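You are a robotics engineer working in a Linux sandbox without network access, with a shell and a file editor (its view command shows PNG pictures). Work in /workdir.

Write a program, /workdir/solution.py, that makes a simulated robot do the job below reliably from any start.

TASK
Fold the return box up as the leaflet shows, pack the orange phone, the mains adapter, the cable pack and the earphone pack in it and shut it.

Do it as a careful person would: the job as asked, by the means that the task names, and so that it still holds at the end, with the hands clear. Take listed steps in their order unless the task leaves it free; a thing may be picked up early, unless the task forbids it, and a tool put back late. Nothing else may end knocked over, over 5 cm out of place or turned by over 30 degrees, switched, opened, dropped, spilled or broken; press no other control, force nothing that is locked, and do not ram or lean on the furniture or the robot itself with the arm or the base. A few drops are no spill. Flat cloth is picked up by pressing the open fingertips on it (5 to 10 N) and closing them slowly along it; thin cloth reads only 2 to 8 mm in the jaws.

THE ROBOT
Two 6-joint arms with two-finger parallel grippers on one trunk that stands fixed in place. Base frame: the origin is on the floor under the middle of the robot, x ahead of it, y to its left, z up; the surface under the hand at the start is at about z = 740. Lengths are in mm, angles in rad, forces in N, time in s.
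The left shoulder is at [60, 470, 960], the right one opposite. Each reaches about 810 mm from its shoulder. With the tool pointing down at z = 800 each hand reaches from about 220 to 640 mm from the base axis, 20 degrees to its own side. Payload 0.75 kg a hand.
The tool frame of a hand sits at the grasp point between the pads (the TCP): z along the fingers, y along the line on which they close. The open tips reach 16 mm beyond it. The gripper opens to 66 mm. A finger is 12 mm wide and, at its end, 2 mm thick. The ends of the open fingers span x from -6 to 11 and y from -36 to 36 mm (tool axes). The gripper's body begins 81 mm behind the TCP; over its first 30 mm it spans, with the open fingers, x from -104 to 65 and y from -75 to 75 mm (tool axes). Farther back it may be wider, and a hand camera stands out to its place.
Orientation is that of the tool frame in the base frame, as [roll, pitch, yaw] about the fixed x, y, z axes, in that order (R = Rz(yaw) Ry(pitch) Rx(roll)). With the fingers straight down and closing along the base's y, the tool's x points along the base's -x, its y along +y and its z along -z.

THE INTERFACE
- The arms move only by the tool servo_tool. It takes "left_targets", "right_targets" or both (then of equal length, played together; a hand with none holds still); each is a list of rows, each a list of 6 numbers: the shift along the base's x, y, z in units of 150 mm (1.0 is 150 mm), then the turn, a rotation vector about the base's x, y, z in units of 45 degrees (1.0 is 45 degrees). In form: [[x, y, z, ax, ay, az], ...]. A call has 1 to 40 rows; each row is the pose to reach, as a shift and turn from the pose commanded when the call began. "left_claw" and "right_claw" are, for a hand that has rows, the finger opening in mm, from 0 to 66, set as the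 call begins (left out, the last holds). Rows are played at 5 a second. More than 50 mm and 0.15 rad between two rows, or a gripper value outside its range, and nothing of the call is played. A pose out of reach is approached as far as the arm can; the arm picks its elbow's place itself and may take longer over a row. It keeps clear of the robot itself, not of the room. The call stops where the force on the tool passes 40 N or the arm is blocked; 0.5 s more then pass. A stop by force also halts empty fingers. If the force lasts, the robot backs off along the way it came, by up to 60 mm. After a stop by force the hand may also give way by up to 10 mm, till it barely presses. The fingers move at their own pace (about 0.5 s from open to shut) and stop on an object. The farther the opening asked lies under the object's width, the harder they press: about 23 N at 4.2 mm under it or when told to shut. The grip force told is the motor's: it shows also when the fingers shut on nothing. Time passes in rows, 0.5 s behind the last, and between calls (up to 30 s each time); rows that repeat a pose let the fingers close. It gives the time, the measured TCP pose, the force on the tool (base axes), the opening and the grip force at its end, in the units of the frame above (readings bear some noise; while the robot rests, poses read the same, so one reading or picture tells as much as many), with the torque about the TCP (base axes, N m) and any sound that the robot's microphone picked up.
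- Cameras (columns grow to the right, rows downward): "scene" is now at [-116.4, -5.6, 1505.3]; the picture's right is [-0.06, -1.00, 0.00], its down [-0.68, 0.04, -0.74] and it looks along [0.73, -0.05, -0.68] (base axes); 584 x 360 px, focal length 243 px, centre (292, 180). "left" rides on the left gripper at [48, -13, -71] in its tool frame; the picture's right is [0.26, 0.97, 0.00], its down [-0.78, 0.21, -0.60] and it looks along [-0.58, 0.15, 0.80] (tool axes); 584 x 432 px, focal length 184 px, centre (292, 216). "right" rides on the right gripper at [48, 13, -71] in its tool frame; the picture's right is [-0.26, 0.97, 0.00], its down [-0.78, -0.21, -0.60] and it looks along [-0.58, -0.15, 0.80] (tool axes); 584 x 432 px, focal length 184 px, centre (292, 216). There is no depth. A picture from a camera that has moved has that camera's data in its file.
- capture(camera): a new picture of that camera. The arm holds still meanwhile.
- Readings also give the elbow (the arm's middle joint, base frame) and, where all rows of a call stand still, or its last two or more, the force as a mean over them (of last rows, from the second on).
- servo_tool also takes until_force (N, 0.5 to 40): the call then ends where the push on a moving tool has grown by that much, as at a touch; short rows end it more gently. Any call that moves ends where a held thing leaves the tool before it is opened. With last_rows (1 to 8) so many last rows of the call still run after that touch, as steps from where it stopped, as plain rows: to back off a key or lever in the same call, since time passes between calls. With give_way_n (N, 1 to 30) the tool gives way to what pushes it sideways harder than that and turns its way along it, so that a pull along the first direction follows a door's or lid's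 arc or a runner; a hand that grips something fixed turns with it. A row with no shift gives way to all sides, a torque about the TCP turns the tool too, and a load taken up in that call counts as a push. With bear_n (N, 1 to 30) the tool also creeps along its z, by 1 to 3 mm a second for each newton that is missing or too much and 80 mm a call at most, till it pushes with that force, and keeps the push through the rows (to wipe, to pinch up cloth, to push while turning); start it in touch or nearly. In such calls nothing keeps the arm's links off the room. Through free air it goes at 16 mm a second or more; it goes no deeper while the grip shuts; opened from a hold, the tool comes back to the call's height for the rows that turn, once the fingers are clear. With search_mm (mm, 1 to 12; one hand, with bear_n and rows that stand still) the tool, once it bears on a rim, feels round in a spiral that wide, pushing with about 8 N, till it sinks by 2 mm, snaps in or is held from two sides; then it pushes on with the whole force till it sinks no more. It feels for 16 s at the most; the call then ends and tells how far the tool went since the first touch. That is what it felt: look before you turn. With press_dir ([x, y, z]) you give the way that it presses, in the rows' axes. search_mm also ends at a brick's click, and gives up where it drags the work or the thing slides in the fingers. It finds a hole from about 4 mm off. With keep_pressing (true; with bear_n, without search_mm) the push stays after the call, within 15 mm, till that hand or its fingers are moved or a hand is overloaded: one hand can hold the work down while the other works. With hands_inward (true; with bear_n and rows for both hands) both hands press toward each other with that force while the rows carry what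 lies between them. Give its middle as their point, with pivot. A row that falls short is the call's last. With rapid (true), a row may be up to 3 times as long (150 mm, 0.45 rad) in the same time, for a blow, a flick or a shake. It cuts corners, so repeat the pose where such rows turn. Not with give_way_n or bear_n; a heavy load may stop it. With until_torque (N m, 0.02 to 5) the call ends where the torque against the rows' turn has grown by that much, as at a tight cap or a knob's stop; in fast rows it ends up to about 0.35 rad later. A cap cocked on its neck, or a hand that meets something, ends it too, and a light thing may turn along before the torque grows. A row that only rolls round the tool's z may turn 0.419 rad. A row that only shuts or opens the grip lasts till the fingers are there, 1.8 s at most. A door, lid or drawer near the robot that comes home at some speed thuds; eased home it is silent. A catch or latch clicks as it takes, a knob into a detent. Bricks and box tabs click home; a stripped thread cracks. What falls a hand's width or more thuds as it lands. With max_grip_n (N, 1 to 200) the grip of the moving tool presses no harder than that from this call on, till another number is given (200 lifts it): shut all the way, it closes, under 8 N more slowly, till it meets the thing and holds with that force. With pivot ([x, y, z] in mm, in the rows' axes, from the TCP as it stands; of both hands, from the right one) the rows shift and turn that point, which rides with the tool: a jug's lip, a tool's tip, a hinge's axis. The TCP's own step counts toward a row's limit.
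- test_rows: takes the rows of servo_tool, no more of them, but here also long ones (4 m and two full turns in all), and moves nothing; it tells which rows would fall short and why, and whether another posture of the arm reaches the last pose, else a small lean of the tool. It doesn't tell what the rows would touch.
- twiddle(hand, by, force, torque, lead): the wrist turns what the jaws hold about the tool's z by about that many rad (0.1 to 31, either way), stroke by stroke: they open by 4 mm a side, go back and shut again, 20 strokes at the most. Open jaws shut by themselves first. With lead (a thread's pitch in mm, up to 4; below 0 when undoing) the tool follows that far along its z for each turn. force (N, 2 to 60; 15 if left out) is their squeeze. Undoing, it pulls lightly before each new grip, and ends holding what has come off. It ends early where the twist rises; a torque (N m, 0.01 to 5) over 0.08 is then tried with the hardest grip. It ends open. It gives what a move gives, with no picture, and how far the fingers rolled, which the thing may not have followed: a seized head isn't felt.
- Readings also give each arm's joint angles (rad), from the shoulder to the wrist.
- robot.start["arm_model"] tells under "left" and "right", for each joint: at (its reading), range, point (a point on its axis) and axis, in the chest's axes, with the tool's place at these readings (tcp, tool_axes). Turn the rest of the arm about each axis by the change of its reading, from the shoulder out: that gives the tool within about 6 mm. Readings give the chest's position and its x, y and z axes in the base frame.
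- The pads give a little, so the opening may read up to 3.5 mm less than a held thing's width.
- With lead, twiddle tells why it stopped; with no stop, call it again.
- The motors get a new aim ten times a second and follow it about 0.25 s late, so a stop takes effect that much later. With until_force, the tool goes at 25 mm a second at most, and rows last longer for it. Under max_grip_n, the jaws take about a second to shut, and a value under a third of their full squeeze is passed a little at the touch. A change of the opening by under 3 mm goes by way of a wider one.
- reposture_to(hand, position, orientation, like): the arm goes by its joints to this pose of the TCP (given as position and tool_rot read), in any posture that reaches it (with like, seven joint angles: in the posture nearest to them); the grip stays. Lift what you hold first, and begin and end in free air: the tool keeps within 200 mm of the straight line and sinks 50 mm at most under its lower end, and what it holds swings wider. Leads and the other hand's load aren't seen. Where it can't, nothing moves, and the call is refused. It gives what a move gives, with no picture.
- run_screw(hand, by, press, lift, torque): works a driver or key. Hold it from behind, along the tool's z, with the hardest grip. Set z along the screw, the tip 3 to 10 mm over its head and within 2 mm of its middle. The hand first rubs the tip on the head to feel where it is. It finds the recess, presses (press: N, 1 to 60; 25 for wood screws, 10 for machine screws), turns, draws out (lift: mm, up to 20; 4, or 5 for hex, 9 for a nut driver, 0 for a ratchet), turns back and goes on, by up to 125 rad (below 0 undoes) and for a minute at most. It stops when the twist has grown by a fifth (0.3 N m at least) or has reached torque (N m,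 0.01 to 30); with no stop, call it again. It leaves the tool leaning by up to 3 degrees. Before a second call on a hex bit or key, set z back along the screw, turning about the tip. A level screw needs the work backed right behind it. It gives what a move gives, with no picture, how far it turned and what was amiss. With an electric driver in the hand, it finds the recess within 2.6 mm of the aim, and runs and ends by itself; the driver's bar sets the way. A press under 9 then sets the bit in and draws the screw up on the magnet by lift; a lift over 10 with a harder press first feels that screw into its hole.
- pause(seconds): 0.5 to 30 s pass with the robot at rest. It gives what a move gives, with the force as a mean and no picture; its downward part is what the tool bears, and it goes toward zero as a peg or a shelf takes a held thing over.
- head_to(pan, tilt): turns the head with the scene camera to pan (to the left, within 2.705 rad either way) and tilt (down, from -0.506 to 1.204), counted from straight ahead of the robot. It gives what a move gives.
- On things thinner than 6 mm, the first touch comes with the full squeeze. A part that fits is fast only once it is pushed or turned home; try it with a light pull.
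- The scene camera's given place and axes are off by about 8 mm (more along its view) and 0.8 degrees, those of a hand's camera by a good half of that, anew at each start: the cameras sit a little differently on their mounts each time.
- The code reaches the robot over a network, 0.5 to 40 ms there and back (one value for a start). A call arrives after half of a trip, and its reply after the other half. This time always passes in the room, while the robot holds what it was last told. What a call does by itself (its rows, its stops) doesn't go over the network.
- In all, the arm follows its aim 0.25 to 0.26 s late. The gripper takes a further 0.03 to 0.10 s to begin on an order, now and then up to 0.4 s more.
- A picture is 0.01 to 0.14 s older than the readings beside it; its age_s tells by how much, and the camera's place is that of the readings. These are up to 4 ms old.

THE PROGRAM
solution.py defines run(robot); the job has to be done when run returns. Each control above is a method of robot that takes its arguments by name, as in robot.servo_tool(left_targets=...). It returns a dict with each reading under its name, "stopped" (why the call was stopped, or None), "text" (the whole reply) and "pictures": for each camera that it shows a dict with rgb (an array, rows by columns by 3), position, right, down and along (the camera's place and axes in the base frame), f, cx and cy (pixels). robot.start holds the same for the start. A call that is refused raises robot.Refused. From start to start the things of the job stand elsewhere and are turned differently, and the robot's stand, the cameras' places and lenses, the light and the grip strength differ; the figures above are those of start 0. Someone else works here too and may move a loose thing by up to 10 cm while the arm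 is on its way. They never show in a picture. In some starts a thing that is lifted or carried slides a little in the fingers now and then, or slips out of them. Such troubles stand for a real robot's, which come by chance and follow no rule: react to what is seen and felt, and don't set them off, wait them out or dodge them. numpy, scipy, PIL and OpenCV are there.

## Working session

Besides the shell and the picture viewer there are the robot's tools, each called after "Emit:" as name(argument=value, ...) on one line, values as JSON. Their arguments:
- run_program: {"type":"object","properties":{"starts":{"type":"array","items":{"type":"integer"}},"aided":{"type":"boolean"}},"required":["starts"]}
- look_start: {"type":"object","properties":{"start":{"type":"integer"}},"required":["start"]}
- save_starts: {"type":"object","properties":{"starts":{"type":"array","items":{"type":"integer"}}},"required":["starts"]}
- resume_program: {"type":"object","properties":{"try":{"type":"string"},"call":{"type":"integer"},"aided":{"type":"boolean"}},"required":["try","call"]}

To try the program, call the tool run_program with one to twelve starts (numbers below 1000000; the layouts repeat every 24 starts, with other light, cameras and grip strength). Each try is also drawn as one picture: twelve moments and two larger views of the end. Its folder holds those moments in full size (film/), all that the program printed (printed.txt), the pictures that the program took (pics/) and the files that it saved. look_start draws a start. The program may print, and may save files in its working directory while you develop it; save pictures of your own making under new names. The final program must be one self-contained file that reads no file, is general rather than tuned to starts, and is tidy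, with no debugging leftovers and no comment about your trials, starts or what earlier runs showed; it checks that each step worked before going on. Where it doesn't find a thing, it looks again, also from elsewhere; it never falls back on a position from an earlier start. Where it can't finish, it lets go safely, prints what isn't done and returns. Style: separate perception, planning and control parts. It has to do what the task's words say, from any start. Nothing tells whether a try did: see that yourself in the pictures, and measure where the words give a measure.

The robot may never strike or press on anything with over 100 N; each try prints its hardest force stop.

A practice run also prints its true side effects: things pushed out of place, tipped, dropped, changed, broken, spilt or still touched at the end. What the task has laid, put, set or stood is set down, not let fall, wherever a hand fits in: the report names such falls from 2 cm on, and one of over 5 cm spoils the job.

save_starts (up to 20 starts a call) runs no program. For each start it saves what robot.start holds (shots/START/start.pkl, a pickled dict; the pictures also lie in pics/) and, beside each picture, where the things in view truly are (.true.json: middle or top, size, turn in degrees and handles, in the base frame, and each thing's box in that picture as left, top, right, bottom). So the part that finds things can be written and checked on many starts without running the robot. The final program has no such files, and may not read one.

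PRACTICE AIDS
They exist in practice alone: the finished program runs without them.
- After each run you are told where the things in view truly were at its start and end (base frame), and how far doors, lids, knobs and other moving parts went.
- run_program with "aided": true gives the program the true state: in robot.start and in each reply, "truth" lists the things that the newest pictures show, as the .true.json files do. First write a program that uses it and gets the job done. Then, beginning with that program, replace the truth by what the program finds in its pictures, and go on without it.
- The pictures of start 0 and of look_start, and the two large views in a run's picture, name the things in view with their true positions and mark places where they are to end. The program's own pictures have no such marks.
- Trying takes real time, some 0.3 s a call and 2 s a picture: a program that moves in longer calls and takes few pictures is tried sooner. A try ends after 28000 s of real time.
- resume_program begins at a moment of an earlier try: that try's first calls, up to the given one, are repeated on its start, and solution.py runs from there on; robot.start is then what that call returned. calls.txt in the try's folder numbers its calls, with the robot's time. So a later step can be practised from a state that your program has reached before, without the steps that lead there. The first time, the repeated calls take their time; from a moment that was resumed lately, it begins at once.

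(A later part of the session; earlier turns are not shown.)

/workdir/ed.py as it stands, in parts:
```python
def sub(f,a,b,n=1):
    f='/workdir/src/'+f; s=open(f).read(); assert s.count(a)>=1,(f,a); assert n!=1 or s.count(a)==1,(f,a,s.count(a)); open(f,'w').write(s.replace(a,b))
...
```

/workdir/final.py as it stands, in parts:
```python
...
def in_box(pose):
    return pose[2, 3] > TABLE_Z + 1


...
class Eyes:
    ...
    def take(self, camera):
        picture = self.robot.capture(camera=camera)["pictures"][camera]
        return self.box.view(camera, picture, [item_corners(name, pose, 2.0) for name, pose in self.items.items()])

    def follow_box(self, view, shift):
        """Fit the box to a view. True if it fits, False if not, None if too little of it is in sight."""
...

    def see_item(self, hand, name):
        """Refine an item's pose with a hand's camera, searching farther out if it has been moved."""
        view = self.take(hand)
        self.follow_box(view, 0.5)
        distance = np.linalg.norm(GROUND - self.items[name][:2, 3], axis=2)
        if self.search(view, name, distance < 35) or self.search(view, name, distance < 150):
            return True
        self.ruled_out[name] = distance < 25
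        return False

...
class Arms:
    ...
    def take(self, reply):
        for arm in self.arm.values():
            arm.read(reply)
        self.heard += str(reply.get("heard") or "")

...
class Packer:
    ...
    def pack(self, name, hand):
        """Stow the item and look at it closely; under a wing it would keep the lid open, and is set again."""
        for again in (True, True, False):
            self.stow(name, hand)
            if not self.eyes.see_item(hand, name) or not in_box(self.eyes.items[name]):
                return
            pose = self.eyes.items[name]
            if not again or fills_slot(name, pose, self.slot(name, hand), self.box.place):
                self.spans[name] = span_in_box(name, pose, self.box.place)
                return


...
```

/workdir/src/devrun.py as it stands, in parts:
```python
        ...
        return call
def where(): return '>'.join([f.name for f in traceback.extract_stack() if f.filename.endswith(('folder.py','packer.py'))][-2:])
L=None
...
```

View /workdir/v/a.png

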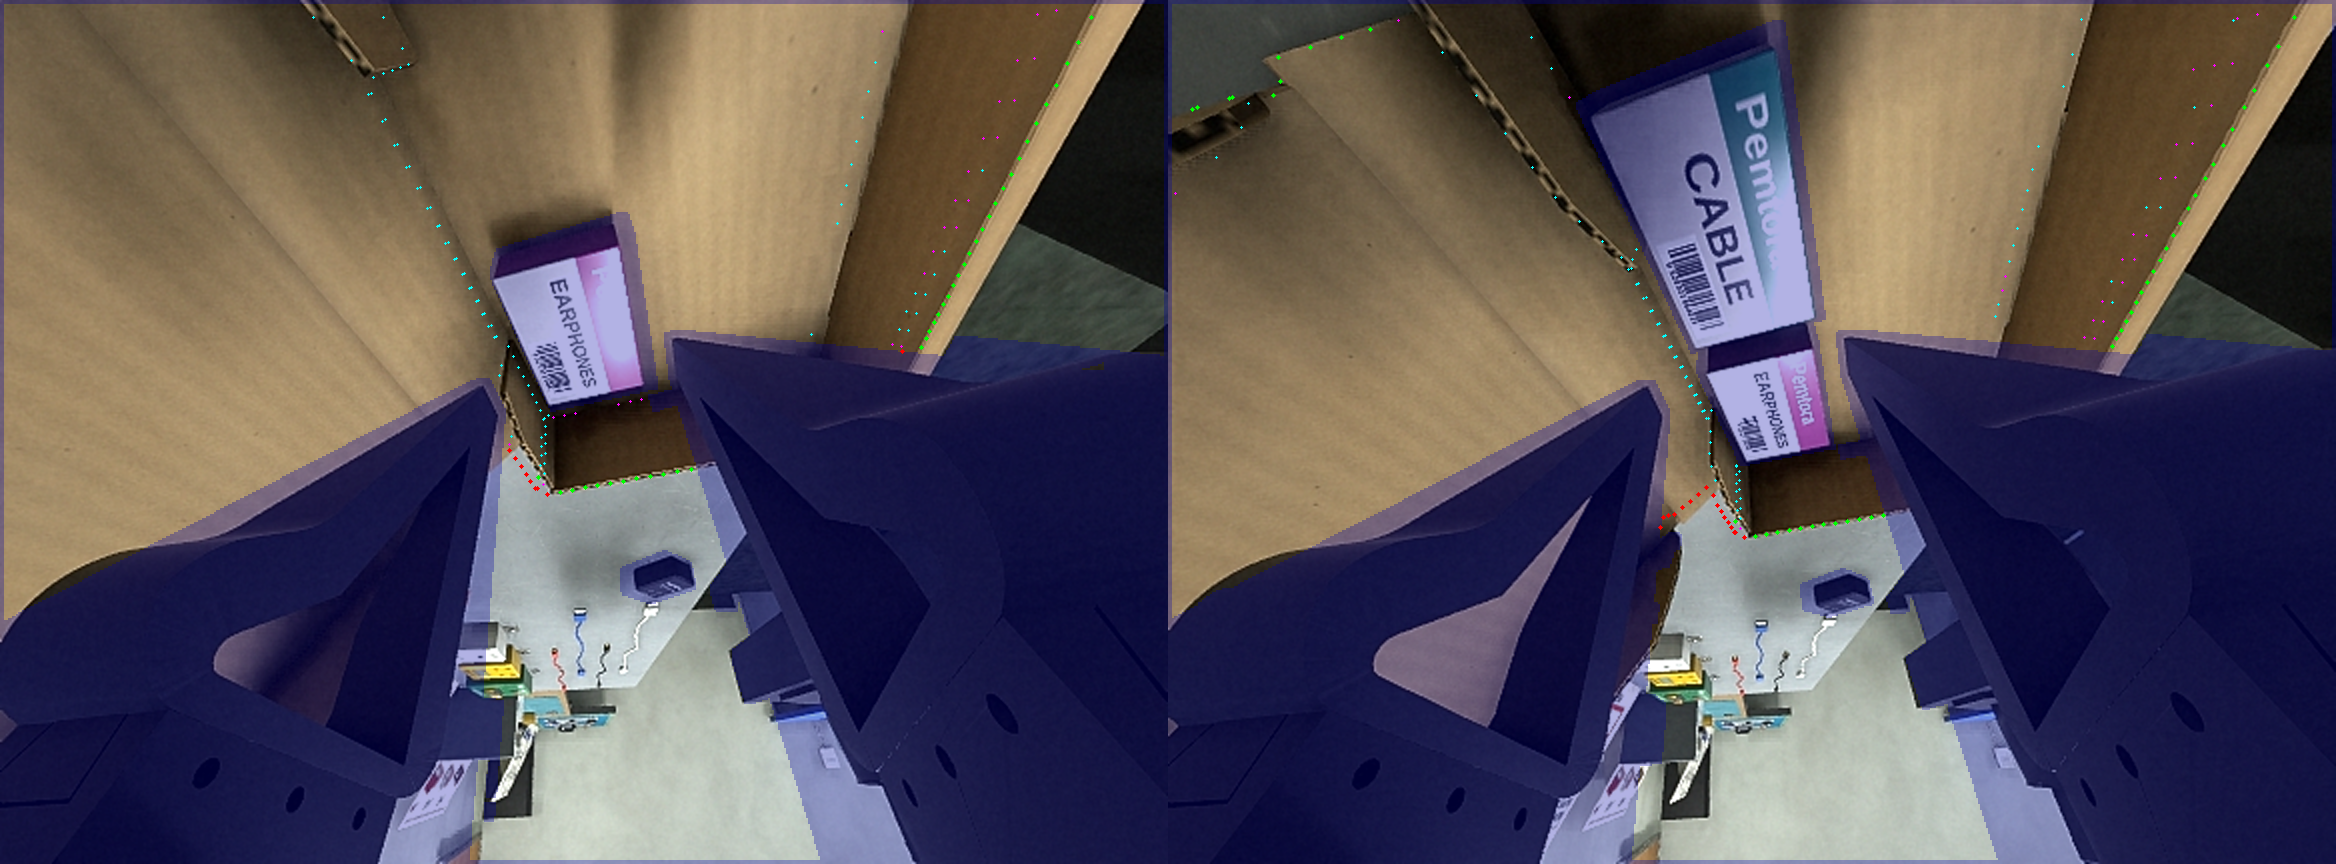

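```bash
cd /workdir && python - <<'EOF'
from ed import *
sub('eyes.py','''    def see_item(self, hand, name):
        """Refine an item's pose with a hand's camera, searching farther out if it has been moved."""
        view = self.take(hand)
        self.follow_box(view, 0.5)''','''    def see_item(self, hand, name, shift=0.5):
        """Refine an item's pose with a hand's camera, searching farther out if it has been moved."""
        view = self.take(hand)
        self.follow_box(view, shift)''')
sub('packer.py',"if not self.eyes.see_item(hand, name) or not in_box(self.eyes.items[name]):","if not self.eyes.see_item(hand, name, 3.5) or not in_box(self.eyes.items[name]):")
EOF
grep -n "see_item" src/*.py; python build.py && cp final.py solution.py && cat src/folder.py
```

```text
src/eyes.py:90:    def see_item(self, hand, name, shift=0.5):
src/packer.py:27:            if not self.eyes.see_item(hand, name):
src/packer.py:111:            if not self.eyes.see_item(hand, name, 3.5) or not in_box(self.eyes.items[name]):
2579 lines; 0 over 120
from hands import *


class Folder:
    """Folds the blank and shuts the box. The front hand is the one on the side of the front wall."""

    def __init__(self, hands):
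        self.hands, self.arms, self.box = hands, hands.arms, hands.box
        self.front, self.back = HANDS[::int(self.box.mirror)]
        self.tops = {}
        self.rolled = 0.0       # about how far the inner wall's crease has been bent
        self.lid_gap = 180.0    # the degrees by which the lid was last seen to stand open

    def angles(self, names):
        return [self.box.angles[name] for name in names]

    def top_for(self, name, usual, want, most):
        """How far to bend a crease: the usual angle first, and then as much more as it fell short."""
        if name in self.tops and self.box.angles[name] > want / 2:
            usual = max(usual, min(self.tops[name] + (want - self.box.angles[name]) / CREASE_KEEPS, most))
        self.tops[name] = usual
        return usual

    def drag_blank(self, goal):
        """Both hands press on the flat blank and slide it."""
        hands = self.hands
        holds = {self.front: hold_stance(0, -108, (0, -25), 8), self.back: hold_stance(0, 160, (0, 20), 8)}
        hands.travel({h: s.but(25 * UP) for h, s in holds.items()})
        hands.look(self.front)
        hands.land(holds)
        hands.play({h: [s.but(push=s.push / 2), s] for h, s in holds.items()})
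        places = slide_path(self.box.place, goal, 6.0)
        paths = {h: [hands.pose(h, s, place) for place in places] for h, s in holds.items()}
        push = {h: holds[h].push + 7 * unit(paths[h][-1][:3, 3] - self.arms[h].goal[:3, 3]) * [1, 1, 0] for h in holds}
        self.box.moved_to(goal, 10.0)
        self.arms.follow(paths, push=push)
        for hand in HANDS:
            self.arms[hand].settle()

    def prise(self, hand, edge, top, grip):
        """One finger comes down beside an edge; as the fingers close, its pad takes hold and lifts the edge.

        A run of panels buckles under the squeeze. Lifted briskly, it does so at the crease nearer the base.
        """
        hands, arm, flat = self.hands, self.arms[hand], np.zeros(len(top))
        hands.land({hand: edge.stance(flat, gap=5.0)}, depth=14.0)
        hands.nudge(hand, [-edge.outward * min(k, 8) for k in range(2, 18, 2)], 0, max_grip_n=grip)
        shift = (hands.tip(hand) - edge.corner(flat)) * [1, 1, 0]
        rows, stride = [s.but(shift) for s in edge.prise(top, grip, arm.opening)], len(top)
        for name, angle in zip(edge.names, top):
            self.box.expect(name, 0.3 * angle, 20.0 if angle == max(top) else 5.0)
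        hands.stance[hand] = rows[0]
        hands.work(hand, rows[:8])
        hands.work(hand, rows[:7:-stride][::-1], 4 * stride)
        hands.nudge(hand, np.zeros((8 + 2 * stride, 3)))
        hands.set_fingers(hand, WIDE, 2, max_grip_n=200)
        hands.go({hand: edge.stance(np.array(top) * 0.6, gap=14.0).but(15 * UP)}, 10.0)

    def see_edge(self, hand, edge):
        """Look at an edge's panels, from ever farther off till their angles are clear."""
        beside = edge.stance(np.zeros(len(edge.names)), gap=14.0).but(20 * UP)
        for distance in (45.0, 90.0, 140.0):
            self.hands.travel({hand: beside.back(distance)}, 50.0)
            self.hands.look(hand)
            if self.box.knows(edge.names):
                return
        raise Trouble(f"the {edge.names[-1]} is not seen clearly")

    def lift_edge(self, hand, edge, top, height, grip):
        """Prise at an edge till it stands this high off the table."""
        for count in range(7):
            if count:
                self.prise(hand, edge, top, grip)
            self.see_edge(hand, edge)
            if edge.corner(self.angles(edge.names))[2] > height:
                return
        raise Trouble(f"the {edge.names[-1]} does not lift")

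    def fold_edge(self, hand, edge, top, ramp=RAMP):
        """Lift a panel by its free edge, and bend it far enough over for the crease to take a set."""
        hands, (name,) = self.hands, edge.names
        self.lift_edge(hand, edge, [34.0], 6.0, 10.0)
        rest = self.box.angles[name]
        rows = edge.sweep([[rest], [top]], ramp)
        hands.travel({hand: edge.stance([rest], 10.0, 8.0)}, 20.0 if rest < 25 else 60.0, 6.0)
        self.box.expect(name, rest_after(top - 10), 20.0)
        for ear in carried_by(name)[1:]:
            self.box.expect(ear, -14.0, 8.0)
        hands.play({hand: [rows[0].but(edge.outward * 3, push=-2 * UP)] + rows}, rest=3)
        self.arms.wait(4)
        back = int(0.5 * len(rows) * top / (top - rest)) + 2
        hands.play({hand: [s.but(push=(0, 0, 0), opening=rows[-1].opening) for s in rows[::-1][1:back]]}, touch=[hand])
        hands.rise([hand], 85.0)
        hands.look(hand)

    def fold_side(self, side):
        name = f"{side} side"
        if side == "near":
            self.hands.hold(self.back, hold_stance(-45, 32, (0, 42)))
            self.fold_edge(self.front, Edge([name], 8 * EY, (0, -25)), self.top_for(name, 151, 86, 170))
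        else:
            self.hands.hold(self.front, hold_stance(40, 15, (0, -35)))
            self.fold_edge(self.back, Edge([name], 45 * EY, (0, 36)), self.top_for(name, 165, 88, 180))

    def swing_ear(self, hand, name, top):
        def swing():
            return ear_swing(name, self.box.angles[PANELS[name].parent] + 2, self.box.angles[name], top)

        hands = self.hands
        hands.approach(hand, swing()[0], 55.0)
        rows = swing()
        hands.go({hand: rows[0]}, 12.0)
        self.box.expect(name, rest_after(top - 5), 20.0)
        self.box.expect(PANELS[name].parent, self.box.angles[PANELS[name].parent] - 3, 4.0)
        hands.work(hand, rows, 3)
        self.arms.wait(4)
        hands.play({hand: rows[-2:-11:-1]}, touch=[hand])
        hands.rise([hand], 85.0)
        hands.look(hand)

    def fold_front_ears(self, names):
        self.hands.hold(self.back, hold_stance(0, 105, (0, 25)), 16.0)
        for name in names:
            self.swing_ear(self.front, name, self.top_for(name, 146, 85, 165))
        for side in SIDES:
            self.square_side(side)

    def square_side(self, side):
        """Working the ears has pulled the side outward; leaning out, it would hold them too high."""
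        hands, hand, rows = self.hands, self.front, side_push(side)
        hands.travel({hand: rows[0]})
        hands.work(hand, rows[1:] + rows[-1:] * 4, 9)
        hands.play({hand: rows[::-1]})
        self.box.expect(f"{side} side", 85.0, 4.0)
        hands.rise([hand], 85.0)
        hands.look(hand)

    def fold_back_ears(self, names):
        """They must stand square, or the back wall jams on their tips."""
        if self.box.angles["front wall"] > 60:
            self.grip_wall()
        else:
            self.hands.hold(self.front, hold_stance(0, -108, (0, -25)), 16.0)
        for name in names:
            self.swing_ear(self.back, name, self.top_for(name, 164, 93, 172))
        if not self.hands.holder:
            self.let_wall_go()

    def raise_front(self):
        hands, hand, edge = self.hands, self.front, Edge(FRONT, 0 * EY, (8, 0))
        self.lift_edge(hand, edge, [0.0, 34.0, 20.0], 3.0, 7.5)
        rows = plough(edge, 110.0, 78.0, 108.0)
        hands.travel({hand: rows[0].but(22 * UP)}, 25.0)
        hands.land({hand: rows[0]})
        for name, angle, spread in zip(FRONT, [50.0] + self.angles(FRONT[1:]), (20.0, 5.0, 4.0)):
            self.box.expect(name, angle, spread)
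        hands.work(hand, rows)
        self.arms.wait(3)
        hands.play({hand: [s.but(push=(0, 0, 0)) for s in rows[:-12:-1]]}, touch=[hand])
        hands.go({hand: hands.stance[hand].but(-25 * EY + 20 * UP)})

    def roll_front(self):
        hands, hand, rest = self.hands, self.front, self.angles(FRONT)
        rows = roll_over(rest) if sum(rest[1:]) < 75 else roll_again(rest[0])
        hands.travel({hand: rows[0].but(-9 * EY + 5 * UP)}, 110.0)
        self.rolled = max(self.rolled, rest[2], 5.0)
        self.doubt_front()
        hands.guide(hand, rows, 9.0, 5.0)

    def draw_tabs(self):
        """The inner finger reaches down behind the inner wall and draws it in against the ears."""
        hands, hand = self.hands, self.front
        hands.guide(hand, reach_behind(hands.stance[hand].tip[2]))
        if hands.tip(hand)[2] > 30:
            raise Trouble("the inner wall does not go down")
        self.rolled = 75.0
        self.doubt_front()
        hands.work(hand, pinch_wall(), 1)

    def drag_tabs(self, grip):
        """The pinching fingers slide down the wall with this squeeze, and drag the tabs into their slots."""
        hands, hand, arm = self.hands, self.front, self.arms[self.front]
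        hands.set_fingers(hand, 0.0, max_grip_n=11)
        light = max(arm.opening + (PADS_SHARE * arm.grip - grip) / GRIP_RATE, 0.0)
        hands.set_fingers(hand, light, 5, max_grip_n=200)
        x, y, top = hands.tip(hand)
        pinch, push = Stance((x, y, 0), (0, 3), EX, -EY, light), min(2.8 * grip, 21.0)
        rows = [pinch.but(max(top - 2 * k, 4) * UP, push=-push * min(k / 8.4, 1.0) * UP) for k in range(1, 12)]
        hands.play({hand: rows})
        arm.settle()
        self.arms.follow({hand: []}, push={hand: -4 * UP}, rest=2)
        return pinch

    def seat_tabs(self):
        """Drag ever more firmly till the tabs click; shut fingers then press on the wall's ridge."""
        hands, hand, arm = self.hands, self.front, self.arms[self.front]
        pinch = self.drag_tabs(5.0)
        for grip in (8.0, 10.0, 10.0):
            if not self.clicks():
                hands.set_fingers(hand, arm.opening + 5)
                hands.work(hand, [pinch.but((0, -2, z), opening=hands.stance[hand].opening) for z in (8, 14, 20, 20)])
                pinch = self.drag_tabs(grip)
        if arm.opening > 14:
            raise Trouble("the inner wall does not come in")
        x, y, _ = pinch.tip
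        hands.set_fingers(hand, 24.0)
        hands.play({hand: [Stance((x, y + 4, z), (0, 0), EX, opening=24.0) for z in (8, 18, 32, 48, 65)]})
        self.press_ridge(0, y + 7)
        for along, inward in ((0, 4), (54, 7), (-54, 7)):
            if self.clicks() == 1 or not (self.clicks() or along):
                self.press_ridge(along, y + inward)

    def press_ridge(self, x, y):
        presses = [(52, force) for force in (4, 8, 12, 16, 20, 24, 24, 12)]
        presses = [(62, 0), (59, 0), (56, 0), *presses, (55, 0), (65, 0)]
        self.hands.go({self.front: Stance((x, y, 65), (0, 0), EX)}, rest=2)
        self.hands.play({self.front: [Stance((x, y, z), (0, 0), EX, push=-force * UP) for z, force in presses]})

    def clicks(self):
        return self.arms.heard.count("click")

    def see_front(self):
        """After a failed try the front may stand in many ways; they are best told apart from its end."""
        self.hands.travel({self.front: Stance((105, -105, 115), (14, -4), EX, opening=WIDE)}, 115.0)
        self.doubt_front()
        self.hands.look(self.front)

    def doubt_front(self):
        for name, angle, spread in zip(FRONT, (55, 50, self.rolled), (20, 15, 11)):
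            self.box.expect(name, angle, spread)

    def fold_front(self):
        hands, hand = self.hands, self.front
        hands.hold(self.back, hold_stance(0, 42, (0, 44)).but(opening=30.0), 21.0)
        if self.box.angles["front wall"] < 80:
            for side in SIDES:
                if self.box.angles[f"{side} side"] < 81:
                    self.square_side(side)
        if self.rolled:
            self.see_front()
        if self.box.angles["front wall"] < 35:
            self.raise_front()
            hands.travel({hand: Stance((0, -150, 110), (8, -10), EX, opening=WIDE)})
            hands.look(hand)
        if self.box.angles["front wall"] < 35 or not self.box.knows(FRONT[:1]):
            raise Trouble("the front wall is not seen to rise")
        if self.box.angles["front wall"] < 80:
            self.roll_front()
        else:
            hands.travel({hand: reach_behind(50.0)[0].but(10 * UP)}, 110.0)
        self.draw_tabs()
        self.seat_tabs()
        if self.clicks():
            for name, angle in LOCKED.items():
                self.box.expect(name, angle, 8.0 if name == "front wall" else 2.0)

    def grip_wall(self):
        hands, hand = self.hands, self.front
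        hands.approach(hand, wall_grip(), 50.0)
        hands.go({hand: wall_grip()}, 10.0)
        hands.play({hand: [wall_grip(0.0)]}, rest=3, touch=[hand])
        if not 3 < self.arms[hand].opening < 14:
            raise Trouble("the front wall is not in the grip")

    def let_wall_go(self):
        self.hands.set_fingers(self.front, wall_grip().opening)

    def slide_box(self, goal):
        self.grip_wall()
        path = [self.hands.pose(self.front, wall_grip(0.0), place) for place in slide_path(self.box.place, goal, 10.0)]
        self.box.moved_to(goal, 9.0)
        self.arms.follow({self.front: path}, touch=[self.front])
        self.let_wall_go()

    def crease_wing(self, side):
        name = f"{side} wing"
        if side == "near":
            self.hands.hold(self.back, hold_stance(-60, 220, (0, 42)))
            self.fold_edge(self.front, Edge([name], 0 * EY, (0, -30)), self.top_for(name, 175, 96, 182))
        else:
            self.hands.hold(self.front, hold_stance(0, 172, (0, -43)))
            self.fold_edge(self.back, Edge([name], 28 * EY, (0, 40)), self.top_for(name, 167, 96, 182))

    def crease_flap(self):
        """The flap stays short of square: pressing on the front wall, it will keep the lid shut."""
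        self.hands.hold(self.front, hold_stance(0, 172, (0, -43)))
        self.fold_edge(self.back, Edge(["flap"], 0 * EY, (10, 0), 24.0), self.top_for("flap", 122, 68, 135), 30.0)

    def lift_by_flap(self):
        hands, hand = self.hands, self.back
        back, flap = self.angles(["back wall", "flap"])
        hands.approach(hand, on_flap(back, flap, 30.0), 45.0)
        back, flap = self.angles(["back wall", "flap"])
        hands.go({hand: on_flap(back, flap, 30.0)}, 10.0)
        keys = [(back, flap, 0), (back + 4, flap - 2, 5), (50, flap - 9, 5)]
        rows = [on_flap(b, f, 0.0, pull) for b, f, pull in blend(keys, 7.0)]
        hands.play({hand: rows[:1] * 3}, touch=[hand])
        self.box.expect("back wall", 14.0, 9.0)
        self.box.expect("lid", 1.0, 3.0)
        hands.work(hand, rows, 3)
        self.arms.wait(3)
        hands.play({hand: rows[-2:4:-1] + [on_flap(20, flap, 36.0)] * 3}, touch=[hand])
        hands.go({hand: on_flap(20, flap, 36.0).but((0, -20, 45))})
        hands.look(hand)

    def raise_back(self):
        hands, hand = self.hands, self.back
        self.grip_wall()
        if self.box.angles["back wall"] < 9:
            self.lift_by_flap()
        if self.box.angles["back wall"] < 7:
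            raise Trouble("the lid does not lift")
        rows = push_lid([(6, 0), (20, 20), (92, 20)])
        hands.travel({hand: rows[0].but(60 * EY)}, 150.0 + 2 * max(0.0, self.box.angles["back wall"] - 20))
        self.box.expect("back wall", 44.0, 14.0)
        self.box.expect("lid", 7.0, 5.0)
        hands.work(hand, rows, 2)
        self.arms.wait(4)
        hands.play({hand: rows[:4:-1]}, touch=[hand])
        hands.go({hand: rows[5].but(60 * EY)})
        self.let_wall_go()

    def bring_lid(self):
        """The back hand pushes the lid over, while the front one keeps the box from sliding."""
        hands, front, back = self.hands, self.front, self.back
        hands.approach(front, backstop(-1).but(-15 * EY), 60.0, 120.0)
        wall, lid = self.angles(["back wall", "lid"])
        rows = tip_lid(wall, lid)
        hands.go({front: backstop(-1).but(-8 * EY)}, 12.0)
        hands.go({front: backstop(-1)}, 5.0)
        hands.travel({back: rows[0].but(60 * EY)}, 240.0)
        hands.work(back, rows, 3)
        self.box.expect("back wall", 89.0, 2.0)
        self.box.expect("lid", 62.0, 8.0)

    def tuck_flap(self):
        """The front hand takes over the lid, bends the flap in and lowers it behind the front wall."""
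        hands, front, back = self.hands, self.front, self.back
        hands.go({front: backstop(-1).but((0, -60, 10))})
        hands.travel({front: astride_corner(62, self.box.angles["flap"], 5.0).but((0, -35, 25))}, 135.0)
        hands.look(front)
        lid, flap = self.angles(["lid", "flap"])
        over = astride_corner(lid - 1, flap, 5.0)
        hands.rise([front], over.tip[2] + 22)
        hands.go({front: over.but(22 * UP)}, 15.0)
        hands.go({front: over}, 8.0, touch=[front])
        hands.go({back: hands.stance[back].but((0, 70, 10))})
        hands.travel({back: backstop(1).but(12 * EY)}, 70.0)
        hands.go({back: backstop(1).but(-1 * EY)}, 5.0, touch=[back])
        self.box.expect("lid", lid - 3, 4.0)
        self.box.expect("flap", flap + 2, 4.0)
        hands.look(front, 4.0)
        for lid, bend in ((64, flap + 5), (64, 90), (64, 104), (64, 117), (68, 117), (72, 117), (76, 116), (79, 114)):
            hands.play({front: [astride_corner(lid, bend, push=3.0)]}, touch=[front])
        hands.play({front: lower_lid()}, touch=[front])
        self.arms.wait(6)

    def press_lid(self):
        hands, hand = self.hands, self.front
        press = Stance((0, -45, 51), (0, -25), EY, opening=WIDE, lowest=True)
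        hands.travel({self.back: backstop(1).but(4 * EY)}, 120.0)
        hands.travel({hand: press.but(60 * UP)}, 120.0)
        hands.go({hand: press}, 6.0, touch=[hand])
        hands.play({hand: [press.but(push=-5 * UP)]}, rest=2)
        self.arms.wait(4)

    def lid_slope(self):
        return sum(self.angles(["back wall", "lid"]))

    def shut(self):
        """A lid that stays nearly down has its flap in, and only needs pressing."""
        self.lid_gap = 180.0
        try:
            if self.lid_slope() < 160:
                self.bring_lid()
                self.tuck_flap()
            else:
                self.press_lid()
            self.hands.go({self.back: backstop(1).but(25 * EY)})
            self.hands.rise(HANDS, 150.0)
        finally:
            self.box.expect("back wall", 75.0, 14.0)
            self.box.expect("lid", 70.0, 22.0)
            self.box.expect("flap", 80.0, 5.5)

    def inspect_lid(self):
        self.hands.approach(self.front, backstop(-1).but(-25 * EY), 60.0, 120.0)
        self.lid_gap = 180 - self.lid_slope() * self.box.knows(["back wall", "lid"])
```

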